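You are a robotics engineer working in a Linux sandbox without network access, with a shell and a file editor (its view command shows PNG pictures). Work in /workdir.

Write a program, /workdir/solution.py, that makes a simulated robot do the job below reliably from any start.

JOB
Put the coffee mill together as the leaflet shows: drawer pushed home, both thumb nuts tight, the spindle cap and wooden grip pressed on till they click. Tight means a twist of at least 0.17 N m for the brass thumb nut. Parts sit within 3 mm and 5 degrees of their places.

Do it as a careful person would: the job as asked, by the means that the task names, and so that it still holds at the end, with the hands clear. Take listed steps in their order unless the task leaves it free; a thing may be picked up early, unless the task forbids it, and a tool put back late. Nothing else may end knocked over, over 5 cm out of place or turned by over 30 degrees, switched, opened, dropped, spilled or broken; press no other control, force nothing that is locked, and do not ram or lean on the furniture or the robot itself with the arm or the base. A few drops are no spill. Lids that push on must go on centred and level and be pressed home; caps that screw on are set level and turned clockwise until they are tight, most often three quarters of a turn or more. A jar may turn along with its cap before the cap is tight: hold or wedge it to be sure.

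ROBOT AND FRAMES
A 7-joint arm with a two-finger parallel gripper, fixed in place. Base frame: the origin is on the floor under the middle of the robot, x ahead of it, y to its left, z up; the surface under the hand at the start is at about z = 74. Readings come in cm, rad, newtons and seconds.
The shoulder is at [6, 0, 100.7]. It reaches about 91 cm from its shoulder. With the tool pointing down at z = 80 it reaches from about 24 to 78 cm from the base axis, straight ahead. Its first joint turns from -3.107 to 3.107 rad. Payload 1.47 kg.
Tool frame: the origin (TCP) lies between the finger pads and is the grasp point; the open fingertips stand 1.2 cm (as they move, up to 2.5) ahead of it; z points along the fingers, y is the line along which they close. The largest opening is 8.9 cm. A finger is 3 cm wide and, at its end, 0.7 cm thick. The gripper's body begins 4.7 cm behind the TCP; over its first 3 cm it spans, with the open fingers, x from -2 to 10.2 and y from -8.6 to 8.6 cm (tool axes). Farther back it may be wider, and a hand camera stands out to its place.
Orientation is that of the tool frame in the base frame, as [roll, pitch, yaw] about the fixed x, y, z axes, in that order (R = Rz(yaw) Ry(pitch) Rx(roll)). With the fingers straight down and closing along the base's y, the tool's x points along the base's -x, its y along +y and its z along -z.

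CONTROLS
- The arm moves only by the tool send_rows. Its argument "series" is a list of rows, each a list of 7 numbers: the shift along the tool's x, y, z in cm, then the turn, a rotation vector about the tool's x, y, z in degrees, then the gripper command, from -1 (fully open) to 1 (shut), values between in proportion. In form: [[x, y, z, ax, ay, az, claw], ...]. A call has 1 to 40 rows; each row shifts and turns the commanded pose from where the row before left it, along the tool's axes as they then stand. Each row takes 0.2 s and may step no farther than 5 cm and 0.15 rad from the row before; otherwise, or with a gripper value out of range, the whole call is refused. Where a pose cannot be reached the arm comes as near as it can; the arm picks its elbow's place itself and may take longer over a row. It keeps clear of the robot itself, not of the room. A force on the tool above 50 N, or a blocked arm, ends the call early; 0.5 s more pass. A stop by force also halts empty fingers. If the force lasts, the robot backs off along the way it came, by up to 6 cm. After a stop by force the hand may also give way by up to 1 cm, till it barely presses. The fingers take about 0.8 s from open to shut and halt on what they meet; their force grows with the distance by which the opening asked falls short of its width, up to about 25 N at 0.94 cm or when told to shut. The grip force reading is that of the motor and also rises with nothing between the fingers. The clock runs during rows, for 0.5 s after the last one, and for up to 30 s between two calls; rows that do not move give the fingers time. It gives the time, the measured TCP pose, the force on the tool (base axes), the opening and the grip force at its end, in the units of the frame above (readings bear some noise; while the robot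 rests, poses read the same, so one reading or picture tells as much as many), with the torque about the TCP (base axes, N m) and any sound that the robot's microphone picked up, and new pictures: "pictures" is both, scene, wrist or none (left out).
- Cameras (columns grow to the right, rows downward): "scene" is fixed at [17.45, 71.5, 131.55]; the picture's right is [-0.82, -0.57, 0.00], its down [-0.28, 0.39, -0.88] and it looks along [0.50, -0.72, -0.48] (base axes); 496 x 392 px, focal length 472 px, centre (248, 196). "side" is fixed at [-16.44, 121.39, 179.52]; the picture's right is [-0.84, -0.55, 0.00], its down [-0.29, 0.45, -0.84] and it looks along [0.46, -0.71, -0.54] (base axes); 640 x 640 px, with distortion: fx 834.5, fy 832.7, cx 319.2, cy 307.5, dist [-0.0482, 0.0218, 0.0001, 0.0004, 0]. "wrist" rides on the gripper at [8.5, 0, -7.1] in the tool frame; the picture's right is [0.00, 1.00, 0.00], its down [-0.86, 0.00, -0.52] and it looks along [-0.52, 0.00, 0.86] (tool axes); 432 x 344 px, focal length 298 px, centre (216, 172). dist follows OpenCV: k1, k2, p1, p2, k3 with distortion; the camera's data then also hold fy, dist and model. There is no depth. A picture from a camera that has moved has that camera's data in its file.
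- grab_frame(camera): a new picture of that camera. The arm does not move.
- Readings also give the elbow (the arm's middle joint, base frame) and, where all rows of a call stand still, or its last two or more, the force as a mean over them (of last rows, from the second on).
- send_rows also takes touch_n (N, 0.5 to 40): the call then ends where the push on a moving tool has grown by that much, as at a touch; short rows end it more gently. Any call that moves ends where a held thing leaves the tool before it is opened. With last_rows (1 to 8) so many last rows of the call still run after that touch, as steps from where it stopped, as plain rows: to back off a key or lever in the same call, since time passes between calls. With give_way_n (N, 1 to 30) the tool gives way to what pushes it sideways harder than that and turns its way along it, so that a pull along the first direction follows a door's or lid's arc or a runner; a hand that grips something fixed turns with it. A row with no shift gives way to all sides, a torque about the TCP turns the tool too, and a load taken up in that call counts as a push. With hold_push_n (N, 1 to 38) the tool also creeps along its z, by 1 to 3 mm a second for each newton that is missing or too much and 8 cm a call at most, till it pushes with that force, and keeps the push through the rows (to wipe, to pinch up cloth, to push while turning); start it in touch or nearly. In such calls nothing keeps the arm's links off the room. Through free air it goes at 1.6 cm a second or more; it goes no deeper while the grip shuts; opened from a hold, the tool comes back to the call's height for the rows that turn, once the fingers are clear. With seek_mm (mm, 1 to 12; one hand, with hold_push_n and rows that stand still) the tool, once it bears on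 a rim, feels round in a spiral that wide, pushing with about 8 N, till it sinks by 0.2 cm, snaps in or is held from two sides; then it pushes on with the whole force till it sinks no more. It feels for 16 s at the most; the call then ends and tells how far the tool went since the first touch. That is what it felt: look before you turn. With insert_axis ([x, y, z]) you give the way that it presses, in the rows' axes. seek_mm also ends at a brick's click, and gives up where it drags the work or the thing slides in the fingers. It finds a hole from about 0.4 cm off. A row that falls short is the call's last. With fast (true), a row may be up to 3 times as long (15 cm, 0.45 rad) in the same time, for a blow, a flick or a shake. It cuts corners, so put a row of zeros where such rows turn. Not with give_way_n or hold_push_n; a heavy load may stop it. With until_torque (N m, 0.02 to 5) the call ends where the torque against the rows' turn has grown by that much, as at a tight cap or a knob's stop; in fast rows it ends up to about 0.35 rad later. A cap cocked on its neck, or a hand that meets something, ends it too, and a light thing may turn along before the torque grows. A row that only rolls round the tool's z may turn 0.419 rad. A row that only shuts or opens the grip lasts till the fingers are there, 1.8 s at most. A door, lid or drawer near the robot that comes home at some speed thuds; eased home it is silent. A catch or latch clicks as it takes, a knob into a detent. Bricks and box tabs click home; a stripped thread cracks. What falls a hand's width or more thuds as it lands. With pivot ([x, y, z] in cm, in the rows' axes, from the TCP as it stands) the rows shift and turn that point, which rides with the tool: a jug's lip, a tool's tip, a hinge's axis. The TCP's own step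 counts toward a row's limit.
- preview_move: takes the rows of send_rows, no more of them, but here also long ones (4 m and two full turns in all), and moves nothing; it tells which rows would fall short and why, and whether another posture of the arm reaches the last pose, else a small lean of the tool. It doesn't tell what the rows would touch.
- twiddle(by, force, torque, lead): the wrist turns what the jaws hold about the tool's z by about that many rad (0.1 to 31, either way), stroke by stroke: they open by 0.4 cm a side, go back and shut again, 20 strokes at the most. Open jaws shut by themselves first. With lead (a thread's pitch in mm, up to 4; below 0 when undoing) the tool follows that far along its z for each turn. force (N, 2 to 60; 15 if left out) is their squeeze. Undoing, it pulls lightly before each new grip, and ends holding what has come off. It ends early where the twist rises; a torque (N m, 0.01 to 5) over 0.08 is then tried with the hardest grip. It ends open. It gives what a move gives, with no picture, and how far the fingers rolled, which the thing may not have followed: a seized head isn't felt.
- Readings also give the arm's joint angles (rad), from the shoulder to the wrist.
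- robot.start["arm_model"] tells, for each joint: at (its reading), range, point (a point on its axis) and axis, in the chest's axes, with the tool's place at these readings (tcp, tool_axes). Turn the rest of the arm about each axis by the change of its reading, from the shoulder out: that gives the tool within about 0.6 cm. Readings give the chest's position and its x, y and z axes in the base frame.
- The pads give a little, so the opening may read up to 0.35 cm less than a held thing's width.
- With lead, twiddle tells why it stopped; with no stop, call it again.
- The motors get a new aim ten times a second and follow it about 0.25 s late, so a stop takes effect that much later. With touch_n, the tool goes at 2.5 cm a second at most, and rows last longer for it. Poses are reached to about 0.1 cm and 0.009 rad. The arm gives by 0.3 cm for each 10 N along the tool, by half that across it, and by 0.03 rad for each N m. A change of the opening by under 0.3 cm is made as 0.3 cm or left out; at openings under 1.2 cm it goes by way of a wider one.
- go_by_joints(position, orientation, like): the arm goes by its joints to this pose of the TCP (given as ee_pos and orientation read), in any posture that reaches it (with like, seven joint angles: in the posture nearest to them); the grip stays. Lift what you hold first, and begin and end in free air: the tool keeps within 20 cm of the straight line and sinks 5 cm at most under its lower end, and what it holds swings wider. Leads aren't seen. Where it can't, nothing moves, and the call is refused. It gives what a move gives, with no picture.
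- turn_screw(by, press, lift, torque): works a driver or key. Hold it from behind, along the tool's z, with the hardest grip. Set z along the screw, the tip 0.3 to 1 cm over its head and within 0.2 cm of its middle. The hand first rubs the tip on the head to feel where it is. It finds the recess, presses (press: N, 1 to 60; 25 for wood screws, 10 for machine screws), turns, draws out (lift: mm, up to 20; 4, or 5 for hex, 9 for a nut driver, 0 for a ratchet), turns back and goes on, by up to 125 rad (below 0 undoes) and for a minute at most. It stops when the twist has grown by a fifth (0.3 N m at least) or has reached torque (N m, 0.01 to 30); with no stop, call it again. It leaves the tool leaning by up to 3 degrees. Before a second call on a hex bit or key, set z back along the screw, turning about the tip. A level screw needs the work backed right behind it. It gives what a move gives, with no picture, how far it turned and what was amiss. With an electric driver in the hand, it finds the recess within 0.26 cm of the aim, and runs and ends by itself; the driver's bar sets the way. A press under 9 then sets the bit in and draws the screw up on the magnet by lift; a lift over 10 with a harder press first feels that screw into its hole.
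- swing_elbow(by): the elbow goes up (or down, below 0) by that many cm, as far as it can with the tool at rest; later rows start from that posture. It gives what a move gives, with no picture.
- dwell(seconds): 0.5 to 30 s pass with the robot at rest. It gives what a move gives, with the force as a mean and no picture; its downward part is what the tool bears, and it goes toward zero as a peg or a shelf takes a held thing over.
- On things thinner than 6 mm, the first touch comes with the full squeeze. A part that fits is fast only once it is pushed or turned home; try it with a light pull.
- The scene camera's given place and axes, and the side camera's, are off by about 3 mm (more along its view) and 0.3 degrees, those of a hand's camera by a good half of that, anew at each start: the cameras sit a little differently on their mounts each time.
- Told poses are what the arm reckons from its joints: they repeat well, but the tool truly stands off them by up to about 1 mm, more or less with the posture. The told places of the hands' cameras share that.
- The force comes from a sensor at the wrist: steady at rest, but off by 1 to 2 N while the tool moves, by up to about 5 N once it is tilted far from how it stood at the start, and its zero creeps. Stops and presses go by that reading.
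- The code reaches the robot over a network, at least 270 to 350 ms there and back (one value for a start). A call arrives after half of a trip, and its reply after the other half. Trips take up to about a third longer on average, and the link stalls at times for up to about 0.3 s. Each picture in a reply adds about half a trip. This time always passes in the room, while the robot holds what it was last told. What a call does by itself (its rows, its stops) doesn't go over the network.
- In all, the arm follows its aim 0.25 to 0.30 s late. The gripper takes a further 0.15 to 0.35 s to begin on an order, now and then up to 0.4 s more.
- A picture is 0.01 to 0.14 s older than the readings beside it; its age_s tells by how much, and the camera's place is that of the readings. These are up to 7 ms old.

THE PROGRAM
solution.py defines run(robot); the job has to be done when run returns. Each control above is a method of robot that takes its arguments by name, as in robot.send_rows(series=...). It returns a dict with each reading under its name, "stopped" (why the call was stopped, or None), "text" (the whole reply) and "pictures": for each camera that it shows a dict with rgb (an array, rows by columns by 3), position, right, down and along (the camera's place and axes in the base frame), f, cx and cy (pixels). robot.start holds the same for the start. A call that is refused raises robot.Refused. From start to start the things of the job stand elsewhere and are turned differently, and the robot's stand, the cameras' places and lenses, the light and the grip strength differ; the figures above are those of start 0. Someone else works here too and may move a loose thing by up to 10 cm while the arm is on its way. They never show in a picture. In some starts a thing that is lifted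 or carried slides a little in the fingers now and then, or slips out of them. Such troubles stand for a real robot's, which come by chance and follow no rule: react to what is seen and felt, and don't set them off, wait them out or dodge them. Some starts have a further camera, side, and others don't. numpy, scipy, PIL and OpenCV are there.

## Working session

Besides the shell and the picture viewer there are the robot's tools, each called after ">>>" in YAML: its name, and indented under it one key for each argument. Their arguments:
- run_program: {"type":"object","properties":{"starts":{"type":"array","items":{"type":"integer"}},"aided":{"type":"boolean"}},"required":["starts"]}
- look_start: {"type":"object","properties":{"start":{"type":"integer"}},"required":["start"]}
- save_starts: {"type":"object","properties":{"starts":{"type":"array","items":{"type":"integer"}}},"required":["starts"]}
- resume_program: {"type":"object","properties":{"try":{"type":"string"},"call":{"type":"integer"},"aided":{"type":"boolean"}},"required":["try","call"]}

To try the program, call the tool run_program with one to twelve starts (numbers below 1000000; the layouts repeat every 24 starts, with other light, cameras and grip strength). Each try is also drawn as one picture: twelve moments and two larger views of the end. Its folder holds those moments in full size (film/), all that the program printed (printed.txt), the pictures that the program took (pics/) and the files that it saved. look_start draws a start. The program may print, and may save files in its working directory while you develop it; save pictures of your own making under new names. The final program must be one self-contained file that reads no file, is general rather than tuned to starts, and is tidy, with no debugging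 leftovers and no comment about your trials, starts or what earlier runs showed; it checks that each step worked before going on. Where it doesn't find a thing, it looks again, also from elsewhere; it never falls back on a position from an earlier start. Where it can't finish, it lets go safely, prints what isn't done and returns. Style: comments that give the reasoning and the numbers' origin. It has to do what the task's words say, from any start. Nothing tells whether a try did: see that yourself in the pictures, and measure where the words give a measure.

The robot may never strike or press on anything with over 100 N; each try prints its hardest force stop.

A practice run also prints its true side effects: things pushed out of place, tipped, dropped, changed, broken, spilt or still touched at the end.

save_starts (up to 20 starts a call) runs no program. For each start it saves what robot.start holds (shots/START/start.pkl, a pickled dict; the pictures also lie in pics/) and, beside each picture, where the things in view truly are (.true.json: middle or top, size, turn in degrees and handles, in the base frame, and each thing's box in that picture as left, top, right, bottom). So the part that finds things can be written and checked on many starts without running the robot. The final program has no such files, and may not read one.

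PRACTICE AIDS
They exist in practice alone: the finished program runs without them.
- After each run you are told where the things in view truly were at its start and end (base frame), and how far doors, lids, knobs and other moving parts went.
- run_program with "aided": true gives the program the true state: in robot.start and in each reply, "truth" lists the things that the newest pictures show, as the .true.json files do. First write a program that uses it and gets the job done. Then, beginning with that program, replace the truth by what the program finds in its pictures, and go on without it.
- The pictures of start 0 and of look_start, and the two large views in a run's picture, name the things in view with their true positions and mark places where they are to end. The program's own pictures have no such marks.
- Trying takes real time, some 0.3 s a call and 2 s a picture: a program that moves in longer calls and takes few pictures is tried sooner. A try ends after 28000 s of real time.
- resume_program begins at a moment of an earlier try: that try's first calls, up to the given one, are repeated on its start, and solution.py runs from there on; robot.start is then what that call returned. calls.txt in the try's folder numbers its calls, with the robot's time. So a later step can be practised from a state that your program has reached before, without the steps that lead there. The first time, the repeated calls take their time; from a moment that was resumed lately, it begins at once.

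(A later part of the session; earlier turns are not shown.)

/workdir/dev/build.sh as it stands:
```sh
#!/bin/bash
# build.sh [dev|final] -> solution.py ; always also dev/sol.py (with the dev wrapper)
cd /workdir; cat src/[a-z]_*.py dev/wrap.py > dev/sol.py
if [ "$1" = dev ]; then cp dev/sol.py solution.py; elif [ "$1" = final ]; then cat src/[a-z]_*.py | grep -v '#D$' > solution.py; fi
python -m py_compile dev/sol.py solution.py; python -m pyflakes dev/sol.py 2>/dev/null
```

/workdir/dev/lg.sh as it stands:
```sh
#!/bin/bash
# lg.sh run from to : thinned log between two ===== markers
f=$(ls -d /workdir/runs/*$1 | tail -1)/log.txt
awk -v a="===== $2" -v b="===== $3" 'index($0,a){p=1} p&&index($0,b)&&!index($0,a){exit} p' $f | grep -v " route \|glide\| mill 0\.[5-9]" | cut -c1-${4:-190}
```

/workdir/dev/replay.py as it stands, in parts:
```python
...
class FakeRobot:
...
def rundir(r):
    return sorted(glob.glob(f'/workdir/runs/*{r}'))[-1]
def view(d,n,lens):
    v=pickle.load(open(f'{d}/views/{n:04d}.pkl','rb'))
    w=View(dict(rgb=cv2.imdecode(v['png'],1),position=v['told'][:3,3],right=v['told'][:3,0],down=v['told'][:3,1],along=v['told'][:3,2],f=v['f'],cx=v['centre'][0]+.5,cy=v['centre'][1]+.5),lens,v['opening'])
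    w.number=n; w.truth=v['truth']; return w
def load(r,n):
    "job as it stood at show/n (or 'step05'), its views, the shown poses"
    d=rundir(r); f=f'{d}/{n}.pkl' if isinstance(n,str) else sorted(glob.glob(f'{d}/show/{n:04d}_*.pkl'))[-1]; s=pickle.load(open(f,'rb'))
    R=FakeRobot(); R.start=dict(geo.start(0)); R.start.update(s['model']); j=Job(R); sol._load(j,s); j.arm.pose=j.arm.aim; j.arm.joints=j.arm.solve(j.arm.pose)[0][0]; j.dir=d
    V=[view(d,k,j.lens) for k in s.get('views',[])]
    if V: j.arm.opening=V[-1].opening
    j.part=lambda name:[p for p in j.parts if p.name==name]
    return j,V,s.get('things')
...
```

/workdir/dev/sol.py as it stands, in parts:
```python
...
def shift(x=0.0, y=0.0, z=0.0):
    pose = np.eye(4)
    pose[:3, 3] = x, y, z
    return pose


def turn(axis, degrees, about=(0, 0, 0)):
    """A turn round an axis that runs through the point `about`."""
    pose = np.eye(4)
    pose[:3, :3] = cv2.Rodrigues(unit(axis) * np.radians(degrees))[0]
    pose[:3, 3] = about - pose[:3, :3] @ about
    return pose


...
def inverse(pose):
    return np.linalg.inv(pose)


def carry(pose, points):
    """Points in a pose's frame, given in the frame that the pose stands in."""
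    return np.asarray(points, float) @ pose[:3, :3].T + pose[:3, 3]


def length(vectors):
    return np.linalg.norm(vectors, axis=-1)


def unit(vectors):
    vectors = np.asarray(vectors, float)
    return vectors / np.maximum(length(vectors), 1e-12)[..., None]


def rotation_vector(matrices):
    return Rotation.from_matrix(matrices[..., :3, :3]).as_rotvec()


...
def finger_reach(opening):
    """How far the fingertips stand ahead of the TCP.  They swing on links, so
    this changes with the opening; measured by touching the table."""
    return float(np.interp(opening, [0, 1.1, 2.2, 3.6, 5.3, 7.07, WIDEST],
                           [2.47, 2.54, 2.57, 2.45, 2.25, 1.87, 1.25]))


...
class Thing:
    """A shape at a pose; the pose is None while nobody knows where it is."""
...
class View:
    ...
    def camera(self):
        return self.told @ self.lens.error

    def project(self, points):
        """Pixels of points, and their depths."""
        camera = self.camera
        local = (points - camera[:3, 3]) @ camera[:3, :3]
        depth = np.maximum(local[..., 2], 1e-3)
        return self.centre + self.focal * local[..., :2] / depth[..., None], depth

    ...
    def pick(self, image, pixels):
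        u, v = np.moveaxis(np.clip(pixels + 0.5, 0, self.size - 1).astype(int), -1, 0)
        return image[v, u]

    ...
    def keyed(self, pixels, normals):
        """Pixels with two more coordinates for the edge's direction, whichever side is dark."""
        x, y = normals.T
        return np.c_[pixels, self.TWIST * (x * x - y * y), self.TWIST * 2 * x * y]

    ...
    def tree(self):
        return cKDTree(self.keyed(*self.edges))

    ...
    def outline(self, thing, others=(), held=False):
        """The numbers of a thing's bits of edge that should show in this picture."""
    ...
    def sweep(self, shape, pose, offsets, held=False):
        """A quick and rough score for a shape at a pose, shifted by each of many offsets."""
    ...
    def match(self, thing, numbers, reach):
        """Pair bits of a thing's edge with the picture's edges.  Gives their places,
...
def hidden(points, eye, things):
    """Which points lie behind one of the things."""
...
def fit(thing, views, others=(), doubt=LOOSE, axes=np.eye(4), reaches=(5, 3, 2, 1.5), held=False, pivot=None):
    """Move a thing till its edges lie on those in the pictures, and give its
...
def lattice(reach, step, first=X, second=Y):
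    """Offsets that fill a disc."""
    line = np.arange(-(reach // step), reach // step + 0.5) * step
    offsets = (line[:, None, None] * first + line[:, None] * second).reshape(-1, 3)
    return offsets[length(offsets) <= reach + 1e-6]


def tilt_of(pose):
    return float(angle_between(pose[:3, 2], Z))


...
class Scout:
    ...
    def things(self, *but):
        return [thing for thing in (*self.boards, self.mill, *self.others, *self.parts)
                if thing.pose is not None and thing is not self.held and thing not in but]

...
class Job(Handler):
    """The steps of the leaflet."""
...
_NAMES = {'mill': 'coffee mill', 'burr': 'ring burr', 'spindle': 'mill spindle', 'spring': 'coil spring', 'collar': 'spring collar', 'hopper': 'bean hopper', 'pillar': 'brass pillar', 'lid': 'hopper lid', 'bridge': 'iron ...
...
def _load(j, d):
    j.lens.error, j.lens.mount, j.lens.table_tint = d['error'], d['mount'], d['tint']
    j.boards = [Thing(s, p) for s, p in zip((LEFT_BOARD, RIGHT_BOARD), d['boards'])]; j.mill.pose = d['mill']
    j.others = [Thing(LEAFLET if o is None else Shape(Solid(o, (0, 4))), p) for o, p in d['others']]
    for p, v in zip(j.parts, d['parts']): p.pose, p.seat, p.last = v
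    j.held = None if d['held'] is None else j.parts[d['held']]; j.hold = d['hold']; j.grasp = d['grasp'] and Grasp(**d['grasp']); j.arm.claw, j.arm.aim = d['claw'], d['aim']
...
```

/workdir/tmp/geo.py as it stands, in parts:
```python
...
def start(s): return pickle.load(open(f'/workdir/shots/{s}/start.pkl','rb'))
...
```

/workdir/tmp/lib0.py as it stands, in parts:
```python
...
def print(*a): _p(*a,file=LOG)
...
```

```bash
cd /workdir; dev/lg.sh 033_start135 bush nut 200 | head -90
```

```text
 762.6 #420 ===== bush cpu 51
 770.2 #424 confirm bush [0.8] (array([53.32, 42.4 , 75.5 ]), 2)
 770.2 #424       true bearing bush [53.4, 42.4, 75.5] tilt 0 yaw 43.0 mine-true [-0.08  0.   -0.  ] tilt 1.6
 770.2 #424 plan bush 3.2 (1.2, 2, 0)
 774.7 #427 take bush 0.81 0.78 True [-0.  0. -0.]
 774.7 #427       true bearing bush [53.4, 42.4, 75.5] tilt 0 yaw 43.0 mine-true [-0.08  0.01 -0.  ] tilt 1.3
 781.9 #430 grip 2.42 2.4 [-0.05 -0.04 -0.05]
 784.0 #432 gauge bush 0.69 0.69 [-0.02  0.03 -0.  ] [-0.18  1.49 -0.02] 2.42
 784.0 #432       true bearing bush [53.4, 42.5, 78.5] tilt 1 yaw 43.0 mine-true [-0.11 -0.09 -0.03] tilt 2.3
 787.5 #435 gauge bush 0.71 0.4 [ 0.   -0.   -0.06] [ 0.07 -2.55 -0.03] 2.42
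 787.5 #435       true bearing bush [55.8, 3.9, 96.3] tilt 2 yaw 1.0 mine-true [-0.12 -0.02 -0.09] tilt 2.7
 787.5 #435 guide spindle [0.49 0.49] [ 0.01 -0.09 19.  ] [0.18 0.41 0.  ]
 787.5 #435       true bearing bush [55.8, 3.9, 96.3] tilt 2 yaw 1.0 mine-true [-0.12 -0.02 -0.09] tilt 2.7
 787.5 #435       true mill spindle [55.8, 3.9, 86.6] tilt 0 yaw -107.0 mine-true [-0.07  0.11  0.08] tilt 0.5
 793.4 #437 gate 19.3 0 18.69 [-0.2  0.1  0.1] [0.01 0.01]
 798.3 #439 stall? 15.15 15.1 [-0.1 -0.2  0.1]
 798.3 #440 gauge bush 0.54 0.54 [0.   0.02 0.52] [ -1.78 -27.23  -0.49] 2.42
 798.3 #440       true bearing bush [55.8, 3.9, 90.1] tilt 1 yaw 1.0 mine-true [-0.43 -0.    0.47] tilt 27.7
 798.3 #440 guide bridge [0.5] [-0.07  0.02 18.96] [0. 0. 0.]
 798.3 #440       true bearing bush [55.8, 3.9, 90.1] tilt 1 yaw 1.0 mine-true [-0.43 -0.    0.47] tilt 27.7
 798.3 #440       true iron bridge [55.9, 4.0, 88.1] tilt 0 yaw -91.0 mine-true [-0.1   0.02 -0.03] tilt 0.0
 802.5 #441 TROUBLE the bush has slid too far in the fingers
 802.5 #441 put_down bush [40.   -6.   74.73] 0 0.4 3.2
 808.2 #445 gauge bush 0.46 0.48 [ 0.   -0.01 -0.04] [ 0.21 -1.83  0.07] 2.42
 808.2 #445       true bearing bush [40.5, -5.7, 78.9] tilt 28 yaw 37.0 mine-true [-0.58 -0.4   0.17] tilt 1.8
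 838.3 #464 confirm bush [0.15, 0.76, 0.39] (array([41.03, -4.97, 74.69]), 2)
 838.3 #464       true bearing bush [41.1, -5.0, 74.7] tilt 0 yaw 36.0 mine-true [-0.07  0.03 -0.01] tilt 2.2
 838.3 #464 plan bush 3.3 (1.2, 2, 0)
 844.1 #467 take bush 0.76 0.8 True [ 0.01  0.02 -0.02]
 844.1 #467       true bearing bush [41.1, -5.0, 74.7] tilt 0 yaw 36.0 mine-true [-0.06  0.05 -0.02] tilt 2.3
 851.1 #470 grip 2.42 2.4 [ 0.02 -0.06 -0.05]
 853.1 #472 gauge bush 0.69 0.69 [ 0.02  0.04 -0.01] [-1.51  0.19  0.03] 2.42
 853.1 #472       true bearing bush [41.2, -5.0, 77.7] tilt 0 yaw 36.0 mine-true [-0.14  0.05 -0.03] tilt 2.0
 859.3 #477 gauge bush 0.72 0.72 [ 0.    0.02 -0.02] [-1.9  -0.44 -0.03] 2.42
 859.3 #477       true bearing bush [55.7, 3.9, 96.3] tilt 2 yaw 44.0 mine-true [-0.07 -0.02 -0.06] tilt 2.0
 859.3 #477 guide spindle [0.46 0.45] [ 0.06 -0.06 19.  ] [0.18 0.41 0.  ]
 859.3 #477       true bearing bush [55.7, 3.9, 96.3] tilt 2 yaw 44.0 mine-true [-0.07 -0.02 -0.06] tilt 2.0
 859.3 #477       true mill spindle [55.8, 3.9, 86.6] tilt 0 yaw -107.0 mine-true [-0.06  0.06  0.08] tilt 0.5
 864.8 #479 gate 19.3 0 18.72 [-0.3 -0.2 -0.1] [-0.01 -0.02]
 869.5 #481 stall? 15.19 15.1 [-0.3 -0.2  0. ]
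 869.5 #482 gauge bush 0.6 0.6 [-0.   -0.02  0.27] [  1.39 -37.89   0.5 ] 2.42
 869.5 #482       true bearing bush [55.8, 3.9, 90.0] tilt 3 yaw 44.0 mine-true [-0.55  0.04  0.42] tilt 38.2
 869.5 #482 guide bridge [0.53] [-0.07  0.03 18.96] [0. 0. 0.]
 869.5 #482       true bearing bush [55.8, 3.9, 90.0] tilt 3 yaw 44.0 mine-true [-0.55  0.04  0.42] tilt 38.2
 869.5 #482       true iron bridge [55.9, 4.0, 88.1] tilt 0 yaw -91.0 mine-true [-0.08  0.04 -0.03] tilt 0.0
 873.8 #483 TROUBLE the bush has slid too far in the fingers
 873.8 #483 put_down bush [40.   -6.   74.91] 55 0 17.9
 879.4 #487 gauge bush 0.47 0.5 [-0.01 -0.01 -0.01] [0.07 0.77 0.04] 2.42
 879.4 #487       true bearing bush [39.9, -5.7, 78.4] tilt 19 yaw 176.0 mine-true [ 0.1  -0.31  0.47] tilt 54.3
 909.4 #507 confirm bush [0.24, 0.84, 0.84] (array([40.22, -6.13, 74.74]), 2)
 909.4 #507       true bearing bush [40.3, -6.1, 74.7] tilt 0 yaw 175.0 mine-true [-0.08 -0.03  0.04] tilt 1.8
 909.4 #507 plan bush 3.2 (1.2, 2, 0)
 913.9 #510 take bush 0.83 0.78 True [ 0.01 -0.   -0.  ]
 913.9 #510       true bearing bush [40.3, -6.1, 74.7] tilt 0 yaw 175.0 mine-true [-0.07 -0.03  0.04] tilt 2.3
 920.9 #513 grip 2.42 2.4 [ 0.04 -0.1   0.01]
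 922.9 #515 gauge bush 0.7 0.7 [ 0.04  0.01 -0.03] [ 0.38  0.12 -0.  ] 2.42
 922.9 #515       true bearing bush [40.3, -6.1, 77.8] tilt 0 yaw 175.0 mine-true [-0.08  0.02  0.  ] tilt 2.6
 929.4 #520 gauge bush 0.75 0.43 [ 0.    0.02 -0.05] [-0.53 -2.59 -0.09] 2.42
 929.4 #520       true bearing bush [55.7, 3.9, 96.3] tilt 3 yaw 179.0 mine-true [-0.09 -0.03 -0.06] tilt 2.7
 929.4 #520 guide spindle [0.5  0.52] [ 0.03 -0.08 19.  ] [0.23 0.42 0.  ]
 929.4 #520       true bearing bush [55.7, 3.9, 96.3] tilt 3 yaw 179.0 mine-true [-0.09 -0.03 -0.06] tilt 2.7
 929.4 #520       true mill spindle [55.8, 3.9, 86.6] tilt 0 yaw -107.0 mine-true [-0.05  0.1   0.08] tilt 0.5
 935.0 #522 gate 19.3 0 18.66 [-0.5 -0.2 -0.1] [-0.03  0.05]
 939.7 #524 stall? 15.2 15.1 [-0.6 -0.4 -0.1]
 939.7 #525 gauge bush 0.49 0.49 [0.   0.02 0.5 ] [ -0.89 -25.7   -0.29] 2.42
 939.7 #525       true bearing bush [55.8, 3.9, 90.0] tilt 0 yaw 179.0 mine-true [-0.35  0.03  0.56] tilt 25.8
 939.7 #525 guide bridge [0.47] [-0.07  0.03 18.96] [0. 0. 0.]
 939.7 #525       true bearing bush [55.8, 3.9, 90.0] tilt 0 yaw 179.0 mine-true [-0.35  0.03  0.56] tilt 25.8
 939.7 #525       true iron bridge [55.9, 4.0, 88.1] tilt 0 yaw -91.0 mine-true [-0.08  0.03 -0.03] tilt 0.0
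 943.8 #526 TROUBLE the bush has slid too far in the fingers
 943.8 #526 put_down bush [40.   -6.   74.73] 0 0.4 3.0
 949.5 #530 gauge bush 0.42 0.46 [ 0.01 -0.01 -0.03] [ 0.62 -0.75  0.3 ] 2.42
 949.5 #530       true bearing bush [40.5, -5.7, 78.8] tilt 26 yaw -145.0 mine-true [-0.57 -0.33  0.24] tilt 1.3
 979.2 #549 confirm bush [0.04, 0.79, 0.78] (array([41.21, -5.47, 74.73]), 1)
 979.2 #549       true bearing bush [41.3, -5.5, 74.7] tilt 0 yaw -144.0 mine-true [-0.09  0.03  0.03] tilt 1.1
 979.2 #549 plan bush 3.2 (1.2, 1, 0)
 984.2 #552 take bush 0.78 0.84 True [0.01 0.01 0.01]
 984.2 #552       true bearing bush [41.3, -5.5, 74.7] tilt 0 yaw -144.0 mine-true [-0.08  0.03  0.04] tilt 1.7
 991.4 #555 grip 2.34 2.4 [-0.05  0.02 -0.  ]
 993.4 #557 gauge bush 0.78 0.78 [ 0.02  0.04 -0.01] [ 0.15  0.66 -0.  ] 2.34
 993.4 #557       true bearing bush [41.3, -5.5, 77.8] tilt 0 yaw -144.0 mine-true [-0.08 -0.05 -0.  ] tilt 2.2
 999.7 #562 gauge bush 0.74 0.45 [-0.   -0.01 -0.05] [ 0.24 -2.49 -0.  ] 2.34
 999.7 #562       true bearing bush [55.7, 3.9, 96.3] tilt 2 yaw -127.0 mine-true [-0.08 -0.05 -0.03] tilt 2.7
 999.7 #562 guide spindle [0.48 0.48] [ 0.04 -0.04 19.  ] [0.32 0.31 0.  ]
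 999.7 #562       true bearing bush [55.7, 3.9, 96.3] tilt 2 yaw -127.0 mine-true [-0.08 -0.05 -0.03] tilt 2.7
 999.7 #562       true mill spindle [55.8, 3.9, 86.6] tilt 0 yaw -107.0 mine-true [-0.02  0.07  0.08] tilt 0.4
1005.4 #564 gate 19.3 0 18.6 [-0.6  0.1  0.1] [-0.    0.01]
1010.3 #566 stall? 15.15 15.1 [-0.8  0.1 -0.1]
1010.3 #567 gauge bush 0.52 0.52 [0.   0.   0.34] [ -1.14 -35.65  -0.4 ] 2.34
1010.3 #567       true bearing bush [55.8, 3.9, 90.0] tilt 0 yaw -127.0 mine-true [-0.5   0.03  0.41] tilt 35.8
```

```bash
cd /workdir; ls runs/033_start133/show | sed -n 20,50p | tr '\n' ' '; python - <<'E'
import cv2,numpy as np
a=[cv2.imread(f) for f in ['runs/033_start133/show/0356_gauge_spring.jpg','runs/033_start135/show/0440_gauge_bush.jpg']]
cv2.imwrite('tmp/a.png',np.hstack(a))
E
```

```text
0157_drag.pkl 0159_drag.jpg 0159_drag.pkl 0161_drag.jpg 0161_drag.pkl 0186_confirm_drawer.jpg 0186_confirm_drawer.pkl 0189_take_drawer.jpg 0189_take_drawer.pkl 0194_gauge_drawer.jpg 0194_gauge_drawer.pkl 0200_gauge_drawer.jpg 0200_gauge_drawer.pkl 0210_confirm_drawer.jpg 0210_confirm_drawer.pkl 0213_take_drawer.jpg 0213_take_drawer.pkl 0218_gauge_drawer.jpg 0218_gauge_drawer.pkl 0237_confirm_drawer.jpg 0237_confirm_drawer.pkl 0240_take_drawer.jpg 0240_take_drawer.pkl 0245_gauge_drawer.jpg 0245_gauge_drawer.pkl 0248_gauge_drawer.jpg 0248_gauge_drawer.pkl 0260_examine_drawer.jpg 0260_examine_drawer.pkl 0273_examine_drawer.jpg 0273_examine_drawer.pkl 
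```

View /workdir/tmp/a.png

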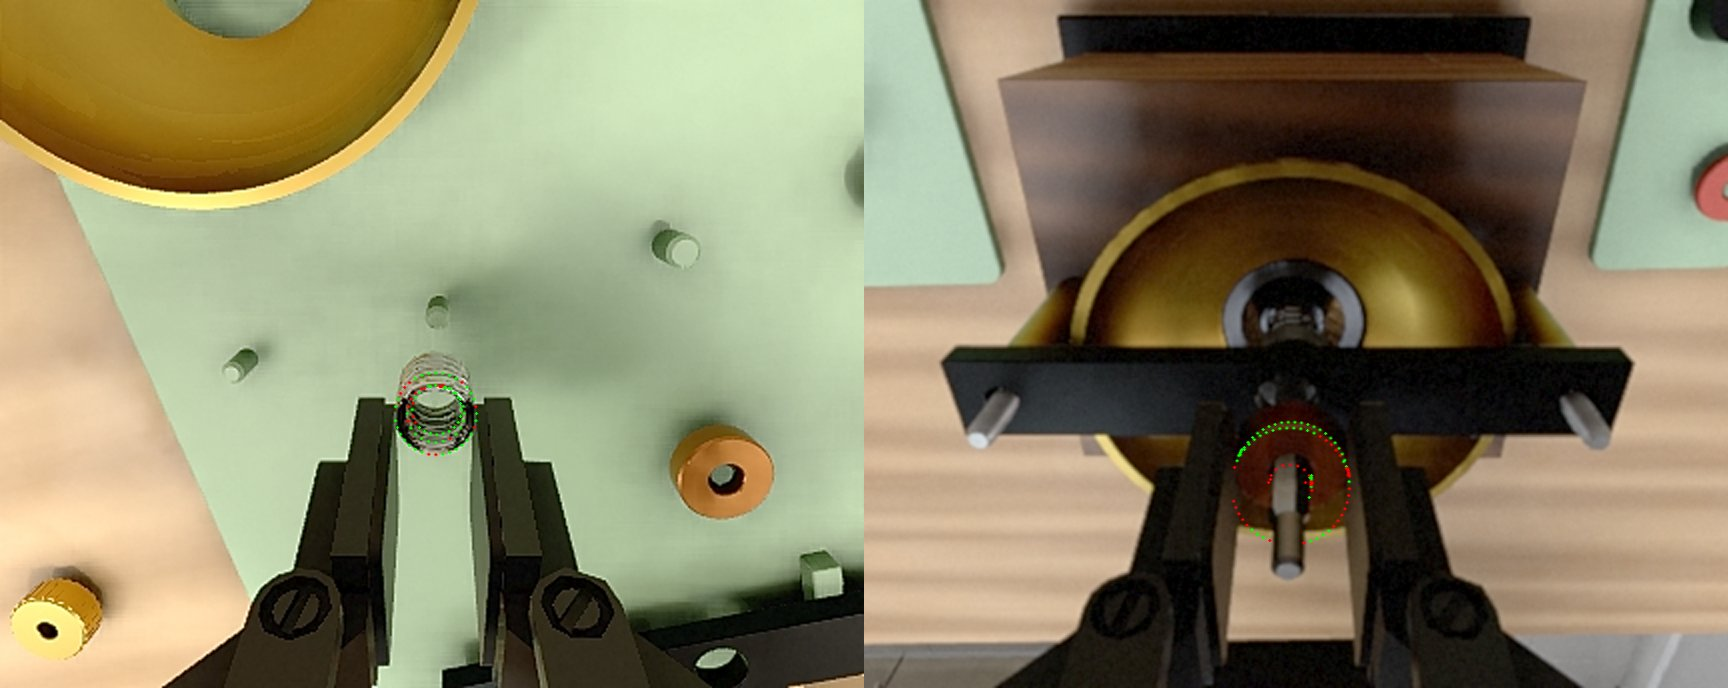

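```bash
cd /workdir; cat > dev/t_gauge.py <<'E'
import sys; sys.path.insert(0,'/workdir/dev')
from replay import *
import os
sol._log=None
def stats(thing,view,others):
    _,_,miss,span=view.match(thing,view.outline(thing,others,True),2.5)
    return np.sum(span*np.exp(-(miss/1.2)**2)),span.sum()
out=[]
for r in sys.argv[2:]:
    d=rundir(r); prev=None; names=sorted(os.listdir(d+'/show'))
    for f in names:
        if not f.endswith('.pkl'): continue
        n=int(f[:4])
        if '_take_' in f: prev=None; lastview=None
        if '_gauge_' not in f: continue
        s=pickle.load(open(f'{d}/show/{f}','rb'))
        R=FakeRobot(); R.start=dict(geo.start(0)); R.start.update(s['model']); j=Job(R); sol._load(j,s)
        v=view(d,s['views'][0],j.lens); part=j.held; after=j.hold
        hold=inverse(j.grasp.tool) if prev is None else prev
        way=Z if prev is not None else np.cross(carry(v.tool@hold,part.shape.middle)-v.camera[:3,3],v.tool[:3,1])
        tool,others=v.tool,j.things()
        pinch=carry(j.grasp.tool,(finger_reach(j.grasp.width)-0.6)*Z)
        fixed,axes=unit(np.cross(tool[:3,1],way)),np.eye(4)
        axes[:3,:3]=np.transpose([fixed,tool[:3,1],np.cross(fixed,tool[:3,1])])
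        def refined(pose,slide,swing):
            g=Thing(part.shape,pose); return fit(g,[v],others,(0.001,0.1,slide,1,swing,1),axes,(3,2,1.5),True,pinch),g.pose
        worth,pose=refined(tool@hold,.15,1.5)
        offsets=lattice(3.5,0.12,fixed,axes[:3,2]); bias=0.12*np.sqrt(2*np.abs(offsets@fixed)+0.15*np.abs(offsets@axes[:3,2])); found=[]
        for swing in range(-60,61,4):
            sw=turn(tool[:3,1],swing,carry(pose,pinch))@pose
            sc=v.sweep(part.shape,sw,offsets,True)-bias-0.001*abs(swing); found.append((sc.max(),shift(*offsets[sc.argmax()])@sw))
        slid=max((refined(g,.3,3) for _,g in sorted(found,key=first)[-3:]),key=first)
        true=[x for x in v.truth if x['name']==sol._NAMES[part.name]]
        def err(p):
            if not true: return (-1,-1)
            m=carry(p,part.shape.middle); x=min(true,key=lambda x:length(x['centre']-m)); t=tilt_of(p); t=min(t,180-t); tt=min(x['tilt'],180-x['tilt'])
            return round(length(m-x['centre']),2),round(abs(t-tt))
        dm=length(carry(pose,part.shape.middle)-carry(slid[1],part.shape.middle)); da=np.degrees(length(rotation_vector(inverse(pose)@slid[1])))
        a,b=stats(Thing(part.shape,pose),v,others),stats(Thing(part.shape,slid[1]),v,others)
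        out.append(dict(r=r,n=n,name=part.name,first=prev is None,w=worth,s=slid[0],dm=dm,da=da,a=a,b=b,ea=err(pose),eb=err(slid[1]),vn=v.number,lastview=lastview,hold=hold))
        prev=after; lastview=v.number
pickle.dump(out,open(f'tmp/gauge{sys.argv[1]}.pkl','wb'))
E
export OMP_NUM_THREADS=1 OPENBLAS_NUM_THREADS=1; bash dev/build.sh; time (python dev/t_gauge.py 0 033_start{120,123,124,125,127} & python dev/t_gauge.py 1 033_start{128,131,133,135,136}; wait)
python - <<'E'
import pickle,numpy as np
o=sum((pickle.load(open(f'/workdir/tmp/gauge{k}.pkl','rb')) for k in (0,1)),[])
print(len(o))
for x in o:
    if x['s']>x['w']+0.05 and (x['dm']>.2 or x['da']>5):
        print(x['r'][-3:],x['n'],x['name'],'F' if x['first'] else ' ','w %.2f s %.2f'%(x['w'],x['s']),'dm %.1f da %2.0f'%(x['dm'],x['da']),'px %d/%d %d/%d'%(*x['a'],*x['b']),'err',[float(k) for k in x['ea']],[float(k) for k in x['eb']])
E
```

```text
501
123 318 spring F w 0.57 s 0.67 dm 0.2 da  6 px 173/295 224/324 err [0.1, 3.0] [0.13, 6.0]
124 922 grip   w 0.42 s 0.49 dm 0.2 da  3 px 163/374 184/370 err [-1.0, -1.0] [-1.0, -1.0]
127 132 drawer   w 0.33 s 0.72 dm 0.4 da  2 px 591/1789 1315/1829 err [0.36, 3.0] [0.13, 1.0]
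127 204 spindle F w 0.28 s 0.37 dm 1.5 da  7 px 196/685 396/1048 err [2.24, 0.0] [1.68, 6.0]
127 207 spindle   w 0.24 s 0.59 dm 2.1 da  0 px 169/701 509/851 err [2.27, 1.0] [0.29, 1.0]
127 238 spring F w 0.46 s 0.59 dm 0.7 da 55 px 102/211 171/278 err [0.16, 7.0] [0.71, 48.0]
127 668 bush   w 0.50 s 0.59 dm 0.6 da 37 px 141/272 131/211 err [0.13, 2.0] [0.62, 39.0]
127 1003 nut F w 0.61 s 0.79 dm 0.0 da  5 px 177/279 238/290 err [-1.0, -1.0] [-1.0, -1.0]
127 1143 lid   w 0.55 s 0.60 dm 0.2 da  6 px 847/1544 923/1526 err [0.12, 1.0] [0.26, 8.0]
127 1271 cap F w 0.70 s 0.82 dm 0.2 da 19 px 134/180 112/126 err [-1.0, -1.0] [-1.0, -1.0]
128 253 spring F w 0.47 s 0.55 dm 0.4 da 17 px 157/325 179/314 err [0.12, 2.0] [0.42, 16.0]
131 293 spring   w 0.55 s 0.64 dm 0.3 da 18 px 171/301 185/280 err [0.27, 1.0] [0.39, 19.0]
133 356 spring F w 0.53 s 0.63 dm 0.3 da 12 px 168/308 206/318 err [0.47, 3.0] [0.22, 14.0]
133 360 spring   w 0.57 s 0.62 dm 0.3 da  2 px 164/277 163/252 err [0.33, 19.0] [0.52, 20.0]
135 239 spring F w 0.39 s 0.53 dm 0.6 da 31 px 117/294 157/287 err [0.18, 6.0] [0.78, 24.0]
135 243 spring   w 0.45 s 0.53 dm 0.4 da  4 px 132/282 155/284 err [0.23, 4.0] [0.5, 3.0]
135 440 bush   w 0.34 s 0.54 dm 0.7 da 26 px 93/268 159/287 err [0.16, 1.0] [0.64, 27.0]
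135 482 bush   w 0.43 s 0.60 dm 0.6 da 38 px 122/274 146/235 err [0.12, 1.0] [0.69, 35.0]
135 525 bush   w 0.35 s 0.49 dm 0.6 da 24 px 99/269 146/287 err [0.07, 2.0] [0.66, 26.0]
135 567 bush   w 0.33 s 0.52 dm 0.7 da 36 px 87/256 123/228 err [0.14, 0.0] [0.65, 36.0]
135 571 bush   w 0.37 s 0.52 dm 0.4 da 19 px 112/293 172/321 err [0.57, 37.0] [0.37, 56.0]
135 609 bush   w 0.31 s 0.54 dm 0.6 da 34 px 79/247 131/233 err [0.12, 2.0] [0.65, 36.0]
135 764 bush   w 0.32 s 0.50 dm 0.6 da 25 px 86/255 139/268 err [0.11, 2.0] [0.66, 27.0]
135 1083 lid   w 0.15 s 0.47 dm 3.4 da  1 px 225/1442 623/1318 err [1.49, 35.0] [3.01, 34.0]
135 1229 crank F w 0.29 s 0.54 dm 1.3 da 19 px 179/614 374/680 err [1.41, 17.0] [0.15, 2.0]
135 1232 crank   w 0.17 s 0.48 dm 0.2 da 19 px 115/677 221/454 err [2.29, 32.0] [2.42, 12.0]
135 1236 crank   w 0.32 s 0.51 dm 0.1 da  7 px 151/459 217/417 err [2.89, 19.0] [2.92, 18.0]
136 253 spring F w 0.52 s 0.65 dm 0.3 da 16 px 162/299 208/310 err [0.12, 1.0] [0.46, 15.0]
136 417 hopper   w 0.22 s 0.30 dm 1.0 da  2 px 377/1701 551/1804 err [0.61, 6.0] [0.8, 4.0]
136 634 bush   w 0.48 s 0.60 dm 0.6 da 25 px 137/278 178/289 err [0.04, 2.0] [0.6, 27.0]
136 895 lid   w 0.46 s 0.54 dm 0.2 da 30 px 608/1320 467/852 err [0.1, 0.0] [0.19, 29.0]
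real	1m4.608s
user	1m34.492s
sys	0m16.058s
```

```bash
cd /workdir; cat > dev/t_imprint.py <<'E'
import sys; sys.path.insert(0,'/workdir/dev')
from replay import *
sol._log=None
o=sum((pickle.load(open(f'/workdir/tmp/gauge{k}.pkl','rb')) for k in (0,1)),[])
res={}
for x in o:
    if x['lastview'] is None: continue
    d=rundir(x['r']); s=pickle.load(open(glob.glob(f"{d}/show/{x['n']:04d}_gauge_*.pkl")[0],'rb'))
    R=FakeRobot(); R.start=dict(geo.start(0)); R.start.update(s['model']); j=Job(R); sol._load(j,s)
    a,b=view(d,x['lastview'],j.lens),view(d,x['vn'],j.lens); part=j.held
    pix,nor=a.edges
    cam=a.camera; pose=a.tool@x['hold']
    rays=np.c_[(pix-a.centre)/a.focal,np.ones(len(pix))]@cam[:3,:3].T
    far=cam[:3,3]+40*unit(rays)
    hull=cv2.convexHull(np.int32(a.project(carry(pose,part.shape.skin))[0]))
    mask=np.zeros(a.size[::-1],np.uint8); cv2.polylines(cv2.fillConvexPoly(mask,hull,1),[hull],True,1,4)
    keep=a.pick(mask&a.open_area,pix)>0
    k2=keep.copy(); k2[keep]=hidden(far[keep],cam[:3,3],[Thing(part.shape,pose)])
    sh=lambda keep:np.mean(b.tree.query(a.keyed(pix[keep],nor[keep]))[0]<1.3) if keep.any() else -1
    res.setdefault(x['name'],[]).append((round(sh(keep),2),round(sh(k2),2),x['r'][-3:],x['n'],x['ea'][0],round(x['w'],2),round(x['s'],2),int(keep.sum())))
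for n,v in res.items():
    v.sort(); print(n,len(v),'median',np.median([k[0] for k in v]),np.median([k[1] for k in v])); print('   ',*v[:5],sep='\n    ')
E
export OMP_NUM_THREADS=1 OPENBLAS_NUM_THREADS=1; python dev/t_imprint.py | grep -v '^ *$' | head -120
```

```text
drawer 13 median 0.57 0.55
    (0.2, 0.21, '127', 132, 0.36, 0.33, 0.72, 2952)
    (0.4, 0.38, '125', 147, 0.15, 0.66, 0.63, 2699)
    (0.41, 0.43, '120', 104, 0.11, 0.83, 0.84, 1742)
    (0.44, 0.39, '136', 118, 0.12, 0.65, 0.66, 2512)
    (0.51, 0.45, '120', 148, 0.06, 0.61, 0.61, 1806)
burr 14 median 0.41000000000000003 0.385
    (0.33, 0.28, '128', 186, 0.1, 0.75, 0.76, 1367)
    (0.35, 0.33, '136', 187, 0.04, 0.66, 0.66, 1339)
    (0.36, 0.3, '131', 228, 0.12, 0.72, 0.72, 1452)
    (0.36, 0.34, '125', 191, 0.16, 0.71, 0.71, 1487)
    (0.38, 0.32, '127', 177, 0.08, 0.74, 0.74, 1432)
spindle 20 median 0.575 0.61
    (0.27, 0.27, '127', 207, 2.27, 0.24, 0.59, 506)
    (0.3, 0.32, '135', 210, 0.14, 0.35, 0.32, 301)
    (0.45, 0.49, '120', 231, 0.05, 0.42, 0.44, 507)
    (0.46, 0.48, '136', 224, 0.15, 0.51, 0.53, 569)
    (0.48, 0.52, '128', 227, 0.15, 0.42, 0.33, 479)
spring 15 median 0.4 0.39
    (0.23, 0.21, '124', 256, 0.24, 0.61, 0.65, 355)
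    (0.25, 0.25, '127', 304, 0.18, 0.67, 0.71, 287)
    (0.31, 0.36, '127', 242, 0.69, 0.58, 0.58, 267)
    (0.32, 0.29, '133', 360, 0.33, 0.57, 0.62, 300)
    (0.36, 0.33, '128', 256, 0.1, 0.63, 0.63, 357)
collar 10 median 0.5700000000000001 0.535
    (0.52, 0.49, '127', 338, 0.06, 0.65, 0.67, 375)
    (0.52, 0.5, '125', 297, 0.12, 0.73, 0.74, 367)
    (0.56, 0.52, '133', 444, 0.12, 0.72, 0.73, 415)
    (0.56, 0.54, '123', 353, 0.06, 0.71, 0.72, 370)
    (0.56, 0.54, '136', 288, 0.09, 0.66, 0.65, 331)
pillar 19 median 0.61 0.61
    (0.44, 0.43, '124', 356, 0.08, 0.84, 0.84, 353)
    (0.46, 0.45, '120', 390, 0.14, 0.56, 0.56, 267)
    (0.48, 0.47, '135', 336, 0.15, 0.52, 0.53, 266)
    (0.5, 0.49, '136', 359, 0.16, 0.63, 0.63, 304)
    (0.55, 0.55, '136', 318, 0.14, 0.58, 0.59, 291)
hopper 20 median 0.56 0.61
    (0.3, 0.32, '136', 429, 0.45, 0.29, 0.34, 2620)
    (0.33, 0.36, '136', 458, 0.26, 0.31, 0.33, 2586)
    (0.35, 0.39, '127', 484, 0.43, 0.27, 0.3, 2174)
    (0.35, 0.39, '136', 424, 0.58, 0.28, 0.28, 1865)
    (0.45, 0.44, '127', 435, 0.52, 0.26, 0.27, 2046)
bridge 17 median 0.69 0.74
    (0.36, 0.25, '131', 449, 0.08, 0.74, 0.74, 952)
    (0.63, 0.62, '127', 541, 0.09, 0.75, 0.75, 1306)
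    (0.64, 0.73, '136', 535, 0.08, 0.69, 0.69, 1060)
    (0.65, 0.75, '135', 408, 0.06, 0.66, 0.66, 986)
    (0.66, 0.72, '128', 417, 0.06, 0.74, 0.74, 1095)
bush 59 median 0.52 0.53
    (0.16, 0.19, '135', 525, 0.07, 0.35, 0.49, 237)
    (0.21, 0.24, '135', 567, 0.14, 0.33, 0.52, 228)
    (0.21, 0.27, '135', 609, 0.12, 0.31, 0.54, 197)
    (0.22, 0.21, '135', 530, 0.7, 0.42, 0.46, 303)
    (0.22, 0.26, '135', 764, 0.11, 0.32, 0.5, 226)
nut 20 median 0.69 0.585
    (0.08, 0.09, '127', 803, -1, 0.49, 0.81, 377)
    (0.44, 0.5, '127', 907, -1, 0.8, 0.8, 339)
    (0.47, 0.47, '123', 669, -1, 0.65, 0.65, 337)
    (0.55, 0.49, '128', 748, -1, 0.77, 0.77, 352)
    (0.57, 0.43, '136', 707, -1, 0.69, 0.69, 357)
lid 40 median 0.53 0.395
    (0.05, 0.05, '135', 1083, 1.49, 0.15, 0.47, 796)
    (0.27, 0.17, '120', 842, 0.17, 0.59, 0.59, 1229)
    (0.32, 0.32, '135', 1079, 0.12, 0.41, 0.44, 1170)
    (0.33, 0.21, '120', 810, 0.1, 0.49, 0.52, 802)
    (0.36, 0.16, '136', 891, 0.07, 0.52, 0.52, 1447)
wheel 7 median 0.63 0.61
    (0.51, 0.46, '127', 1177, 0.1, 0.68, 0.68, 616)
    (0.51, 0.46, '136', 929, 0.09, 0.62, 0.62, 551)
    (0.53, 0.45, '135', 1144, 0.11, 0.6, 0.6, 567)
    (0.63, 0.62, '120', 876, 0.07, 0.81, 0.81, 514)
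    (0.67, 0.62, '128', 997, 0.07, 0.72, 0.73, 612)
washer 7 median 0.81 0.75
    (0.75, 0.56, '123', 847, 0.13, 0.73, 0.73, 326)
    (0.76, 0.57, '136', 959, 0.1, 0.73, 0.74, 320)
    (0.81, 0.75, '128', 1030, 0.04, 0.75, 0.76, 303)
    (0.81, 0.76, '120', 906, 0.06, 0.78, 0.78, 297)
    (0.85, 0.74, '127', 1210, 0.04, 0.74, 0.74, 301)
crank 9 median 0.73 0.67
    (0.01, 0.0, '135', 1236, 2.89, 0.32, 0.51, 394)
    (0.04, 0.0, '135', 1232, 2.29, 0.17, 0.48, 400)
    (0.26, 0.18, '127', 1239, 0.18, 0.63, 0.67, 482)
    (0.64, 0.62, '128', 1059, 0.09, 0.59, 0.59, 644)
    (0.73, 0.73, '135', 1265, 0.09, 0.49, 0.49, 302)
cap 21 median 0.79 0.74
    (0.24, 0.21, '127', 1351, -1, 0.86, 0.86, 176)
    (0.39, 0.32, '120', 963, -1, 0.6, 0.6, 166)
    (0.46, 0.39, '123', 912, -1, 0.62, 0.64, 201)
    (0.52, 0.51, '127', 1275, -1, 0.8, 0.79, 99)
    (0.53, 0.38, '124', 877, -1, 0.73, 0.73, 154)
grip 16 median 0.515 0.46499999999999997
    (0.25, 0.21, '120', 1009, -1, 0.56, 0.58, 506)
    (0.27, 0.27, '128', 1164, -1, 0.53, 0.54, 593)
    (0.27, 0.28, '127', 1437, -1, 0.55, 0.66, 580)
    (0.37, 0.32, '123', 983, -1, 0.71, 0.72, 563)
    (0.4, 0.36, '128', 1135, -1, 0.63, 0.63, 699)
```

```bash
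cd /workdir; cat > dev/mo.py <<'E'
"mo.py cols scale run:n ... -> tmp/a.png of the show pictures"
import sys,glob,cv2,numpy as np
cols,k=int(sys.argv[1]),float(sys.argv[2]); ims=[]
for a in sys.argv[3:]:
    r,ns=a.split(':'); d=sorted(glob.glob(f'/workdir/runs/*{r}'))[-1]
    for n in ns.split(','):
        f=sorted(glob.glob(f'{d}/show/{int(n):04d}_*.jpg'))[-1]; im=cv2.imread(f)
        for i in range(im.shape[1]//864):
            t=cv2.resize(im[:,864*i:864*(i+1)],None,fx=k,fy=k,interpolation=cv2.INTER_AREA)
            cv2.putText(t,r[-3:]+' '+f.split('/')[-1][:-4],(4,16),0,.5,(255,0,255),1,16); ims.append(t)
while len(ims)%cols: ims.append(ims[0]*0)
cv2.imwrite('/workdir/tmp/a.png',np.vstack([np.hstack(ims[i:i+cols]) for i in range(0,len(ims),cols)]))
E
python dev/mo.py 3 0.7 033_start135:1079,1083,1229,1232 033_start136:417 033_start127:803; dev/lg.sh 033_start135 lid wheel 170 | grep -v "true iron\|true bean" | sed -n 1,60p
```

```text
1914.1 #1013 ===== lid cpu 98
1919.3 #1017 confirm lid [0.67] (array([ 72.23, -16.15,  75.94]), 1)
1919.3 #1017       true hopper lid [72.3, -16.2, 75.9] tilt 0 yaw -90.0 mine-true [-0.07  0.05  0.04] tilt 0.9
1919.3 #1017 plan lid 0.8 (0.4, 1, 0)
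1927.2 #1020 take lid 0.67 0.69 True [-0.01 -0.03  0.02]
1927.2 #1020       true hopper lid [72.3, -16.2, 75.9] tilt 0 yaw -90.0 mine-true [-0.08  0.02  0.06] tilt 0.7
1934.6 #1023 grip 1.4 1.41 [-0.02  0.01 -0.01]
1936.7 #1025 gauge lid 0.6 0.6 [ 0.05  0.01 -0.04] [-0.21 -0.15 -0.13] 1.4
1936.7 #1025       true hopper lid [72.3, -16.3, 79.0] tilt 0 yaw -90.0 mine-true [-0.06  0.02  0.02] tilt 0.3
1942.0 #1028 gauge lid 0.49 0.5 [ 0.   -0.   -0.02] [ 0.53 -0.46  0.62] 1.4
1942.0 #1028       true hopper lid [59.4, 3.7, 92.6] tilt 0 yaw -92.0 mine-true [-0.09 -0.03  0.04] tilt 0.9
1942.0 #1028 guide hopper [0.6] [ 0.11 -0.05 19.03] [-0.  0. -0.]
1942.0 #1028       true hopper lid [59.4, 3.7, 92.6] tilt 0 yaw -92.0 mine-true [-0.09 -0.03  0.04] tilt 0.9
1947.8 #1030 gate 15.2 0 14.51 [-0.4 -0.5  0. ] [-0.03  0.19]
1949.6 #1031 stall? 14.26 14.2 [-0.2 -0.3  0.2]
1949.6 #1032 gauge lid 0.5 0.48 [ 0.    0.   -0.03] [ 0.99 -1.2   0.91] 1.4
1949.6 #1032       true hopper lid [59.3, 3.8, 89.5] tilt 0 yaw -91.0 mine-true [-0.11 -0.05 -0.07] tilt 1.7
1949.6 #1032 guide hopper [0.44] [ 0.18 -0.1  19.03] [-0.  0. -0.]
1949.6 #1032       true hopper lid [59.3, 3.8, 89.5] tilt 0 yaw -91.0 mine-true [-0.11 -0.05 -0.07] tilt 1.7
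1956.2 #1035 gate 13.6 0 13.75 [ 3.8 -0.8  0.6] [0.06 0.16]
1957.6 #1037 gauge lid 0.47 0.45 [-0.03  0.06 -0.  ] [-0.04 -2.04 -0.08] 1.4
1957.6 #1037       true hopper lid [59.2, 3.7, 89.5] tilt 2 yaw -90.0 mine-true [-0.25  0.08 -0.16] tilt 2.4
1957.6 #1037 guide hopper [0.43] [ 0.11 -0.06 19.03] [ 0.  0. -0.]
1957.6 #1037       true hopper lid [59.2, 3.7, 89.5] tilt 2 yaw -90.0 mine-true [-0.25  0.08 -0.16] tilt 2.4
1964.3 #1040 gate 13.6 1 13.66 [ 4.1 -0.3  0. ] [-0.02 -0.02]
1969.5 #1043 gate 13.6 2 12.99 [0.  0.2 2.3] [-0.03 -0.02]
1969.5 #1043 stall? 12.99 13.249999999999998 [0.  0.2 2.3]
1969.5 #1043 lowered 12.99 13.249999999999998 [0.  0.2 2.3]
1980.4 #1051 guide hopper [0.45] [ 0.09 -0.1  19.03] [-0. -0. -0.]
1980.4 #1051 examine lid [0.65, 0.65] short 0.02 aside 0.17 askew 0.4
1980.4 #1051       true hopper lid [59.2, 3.9, 88.4] tilt 0 yaw -91.0 mine-true [-0.04  0.02  0.04] tilt 0.4
1980.4 #1051 ===== lid cpu 101
1990.6 #1057 confirm lid [0.73] (array([ 80.  , -16.17,  75.97]), 1)
1990.6 #1057       true hopper lid [80.1, -16.2, 75.9] tilt 0 yaw -90.0 mine-true [-0.1   0.03  0.07] tilt 1.0
1990.6 #1057 plan lid 5.6 (1.5, 16, 15)
2000.4 #1060 take lid 0.73 0.55 True [0. 0. 0.]
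2000.4 #1060       true hopper lid [80.1, -16.2, 75.9] tilt 0 yaw -90.0 mine-true [-0.1   0.03  0.08] tilt 0.8
2007.8 #1063 grip 1.4 1.41 [-0.01 -0.03 -0.1 ]
2010.6 #1065 gauge lid 0.63 0.63 [-0.01 -0.08 -0.01] [-0.4   0.17  0.34] 1.4
2010.6 #1065       true hopper lid [80.1, -16.2, 78.8] tilt 0 yaw -90.0 mine-true [-0.1  -0.05  0.04] tilt 0.6
2018.1 #1069 gauge lid 0.55 0.55 [-0.   -0.05  0.04] [ 0.19  0.34 -0.1 ] 1.4
2018.1 #1069       true hopper lid [52.0, 3.9, 92.5] tilt 1 yaw 88.0 mine-true [0.02 0.   0.08] tilt 0.4
2018.1 #1069 guide hopper [0.84] [ 0.11 -0.11 19.03] [-0. -0. -0.]
2018.1 #1069       true hopper lid [52.0, 3.9, 92.5] tilt 1 yaw 88.0 mine-true [0.02 0.   0.08] tilt 0.4
2024.0 #1071 gate 15.2 0 14.52 [-0.2 -0.1  0.1] [0.02 0.28]
2025.4 #1072 stall? 14.17 14.2 [-0.4 -0.1 -0.1]
2025.4 #1073 gauge lid 0.54 0.54 [-0.   -0.01  0.02] [0.36 0.77 0.35] 1.4
2025.4 #1073       true hopper lid [52.0, 4.0, 89.3] tilt 0 yaw 88.0 mine-true [ 0.01 -0.05  0.13] tilt 0.7
2025.4 #1073 guide hopper [0.23] [ 0.11 -0.11 19.03] [-0. -0. -0.]
2025.4 #1073       true hopper lid [52.0, 4.0, 89.3] tilt 0 yaw 88.0 mine-true [ 0.01 -0.05  0.13] tilt 0.7
2033.3 #1077 gate 13.6 0 13.48 [1.2 0.  0.6] [ 0.04 -0.08]
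2034.5 #1079 gauge lid 0.5 0.5 [-1.67 -0.11  0.  ] [ 0.89 33.45  0.73] 1.4
2034.5 #1079       true hopper lid [52.0, 3.9, 89.2] tilt 3 yaw 90.0 mine-true [-1.26 -0.15  0.72] tilt 33.2
2034.5 #1079 guide hopper [0.32] [ 0.11 -0.11 19.03] [-0. -0. -0.]
2034.5 #1079       true hopper lid [52.0, 3.9, 89.2] tilt 3 yaw 90.0 mine-true [-1.26 -0.15  0.72] tilt 33.2
2037.5 #1080 TROUBLE the lid has slid too far in the fingers
2037.5 #1080 put_down lid [38.   20.   75.87] 35 0 24.7
2041.5 #1083 gauge lid 0.47 0.47 [ 0.02  0.01 -3.46] [ 0.28  1.36 -0.13] 1.4
2041.5 #1083       true hopper lid [37.2, 21.1, 79.1] tilt 2 yaw -147.0 mine-true [ 0.81 -1.06 -2.7 ] tilt 36.0
2061.6 #1095 mill 0.49 moved [0.1  0.01] -0.8
```

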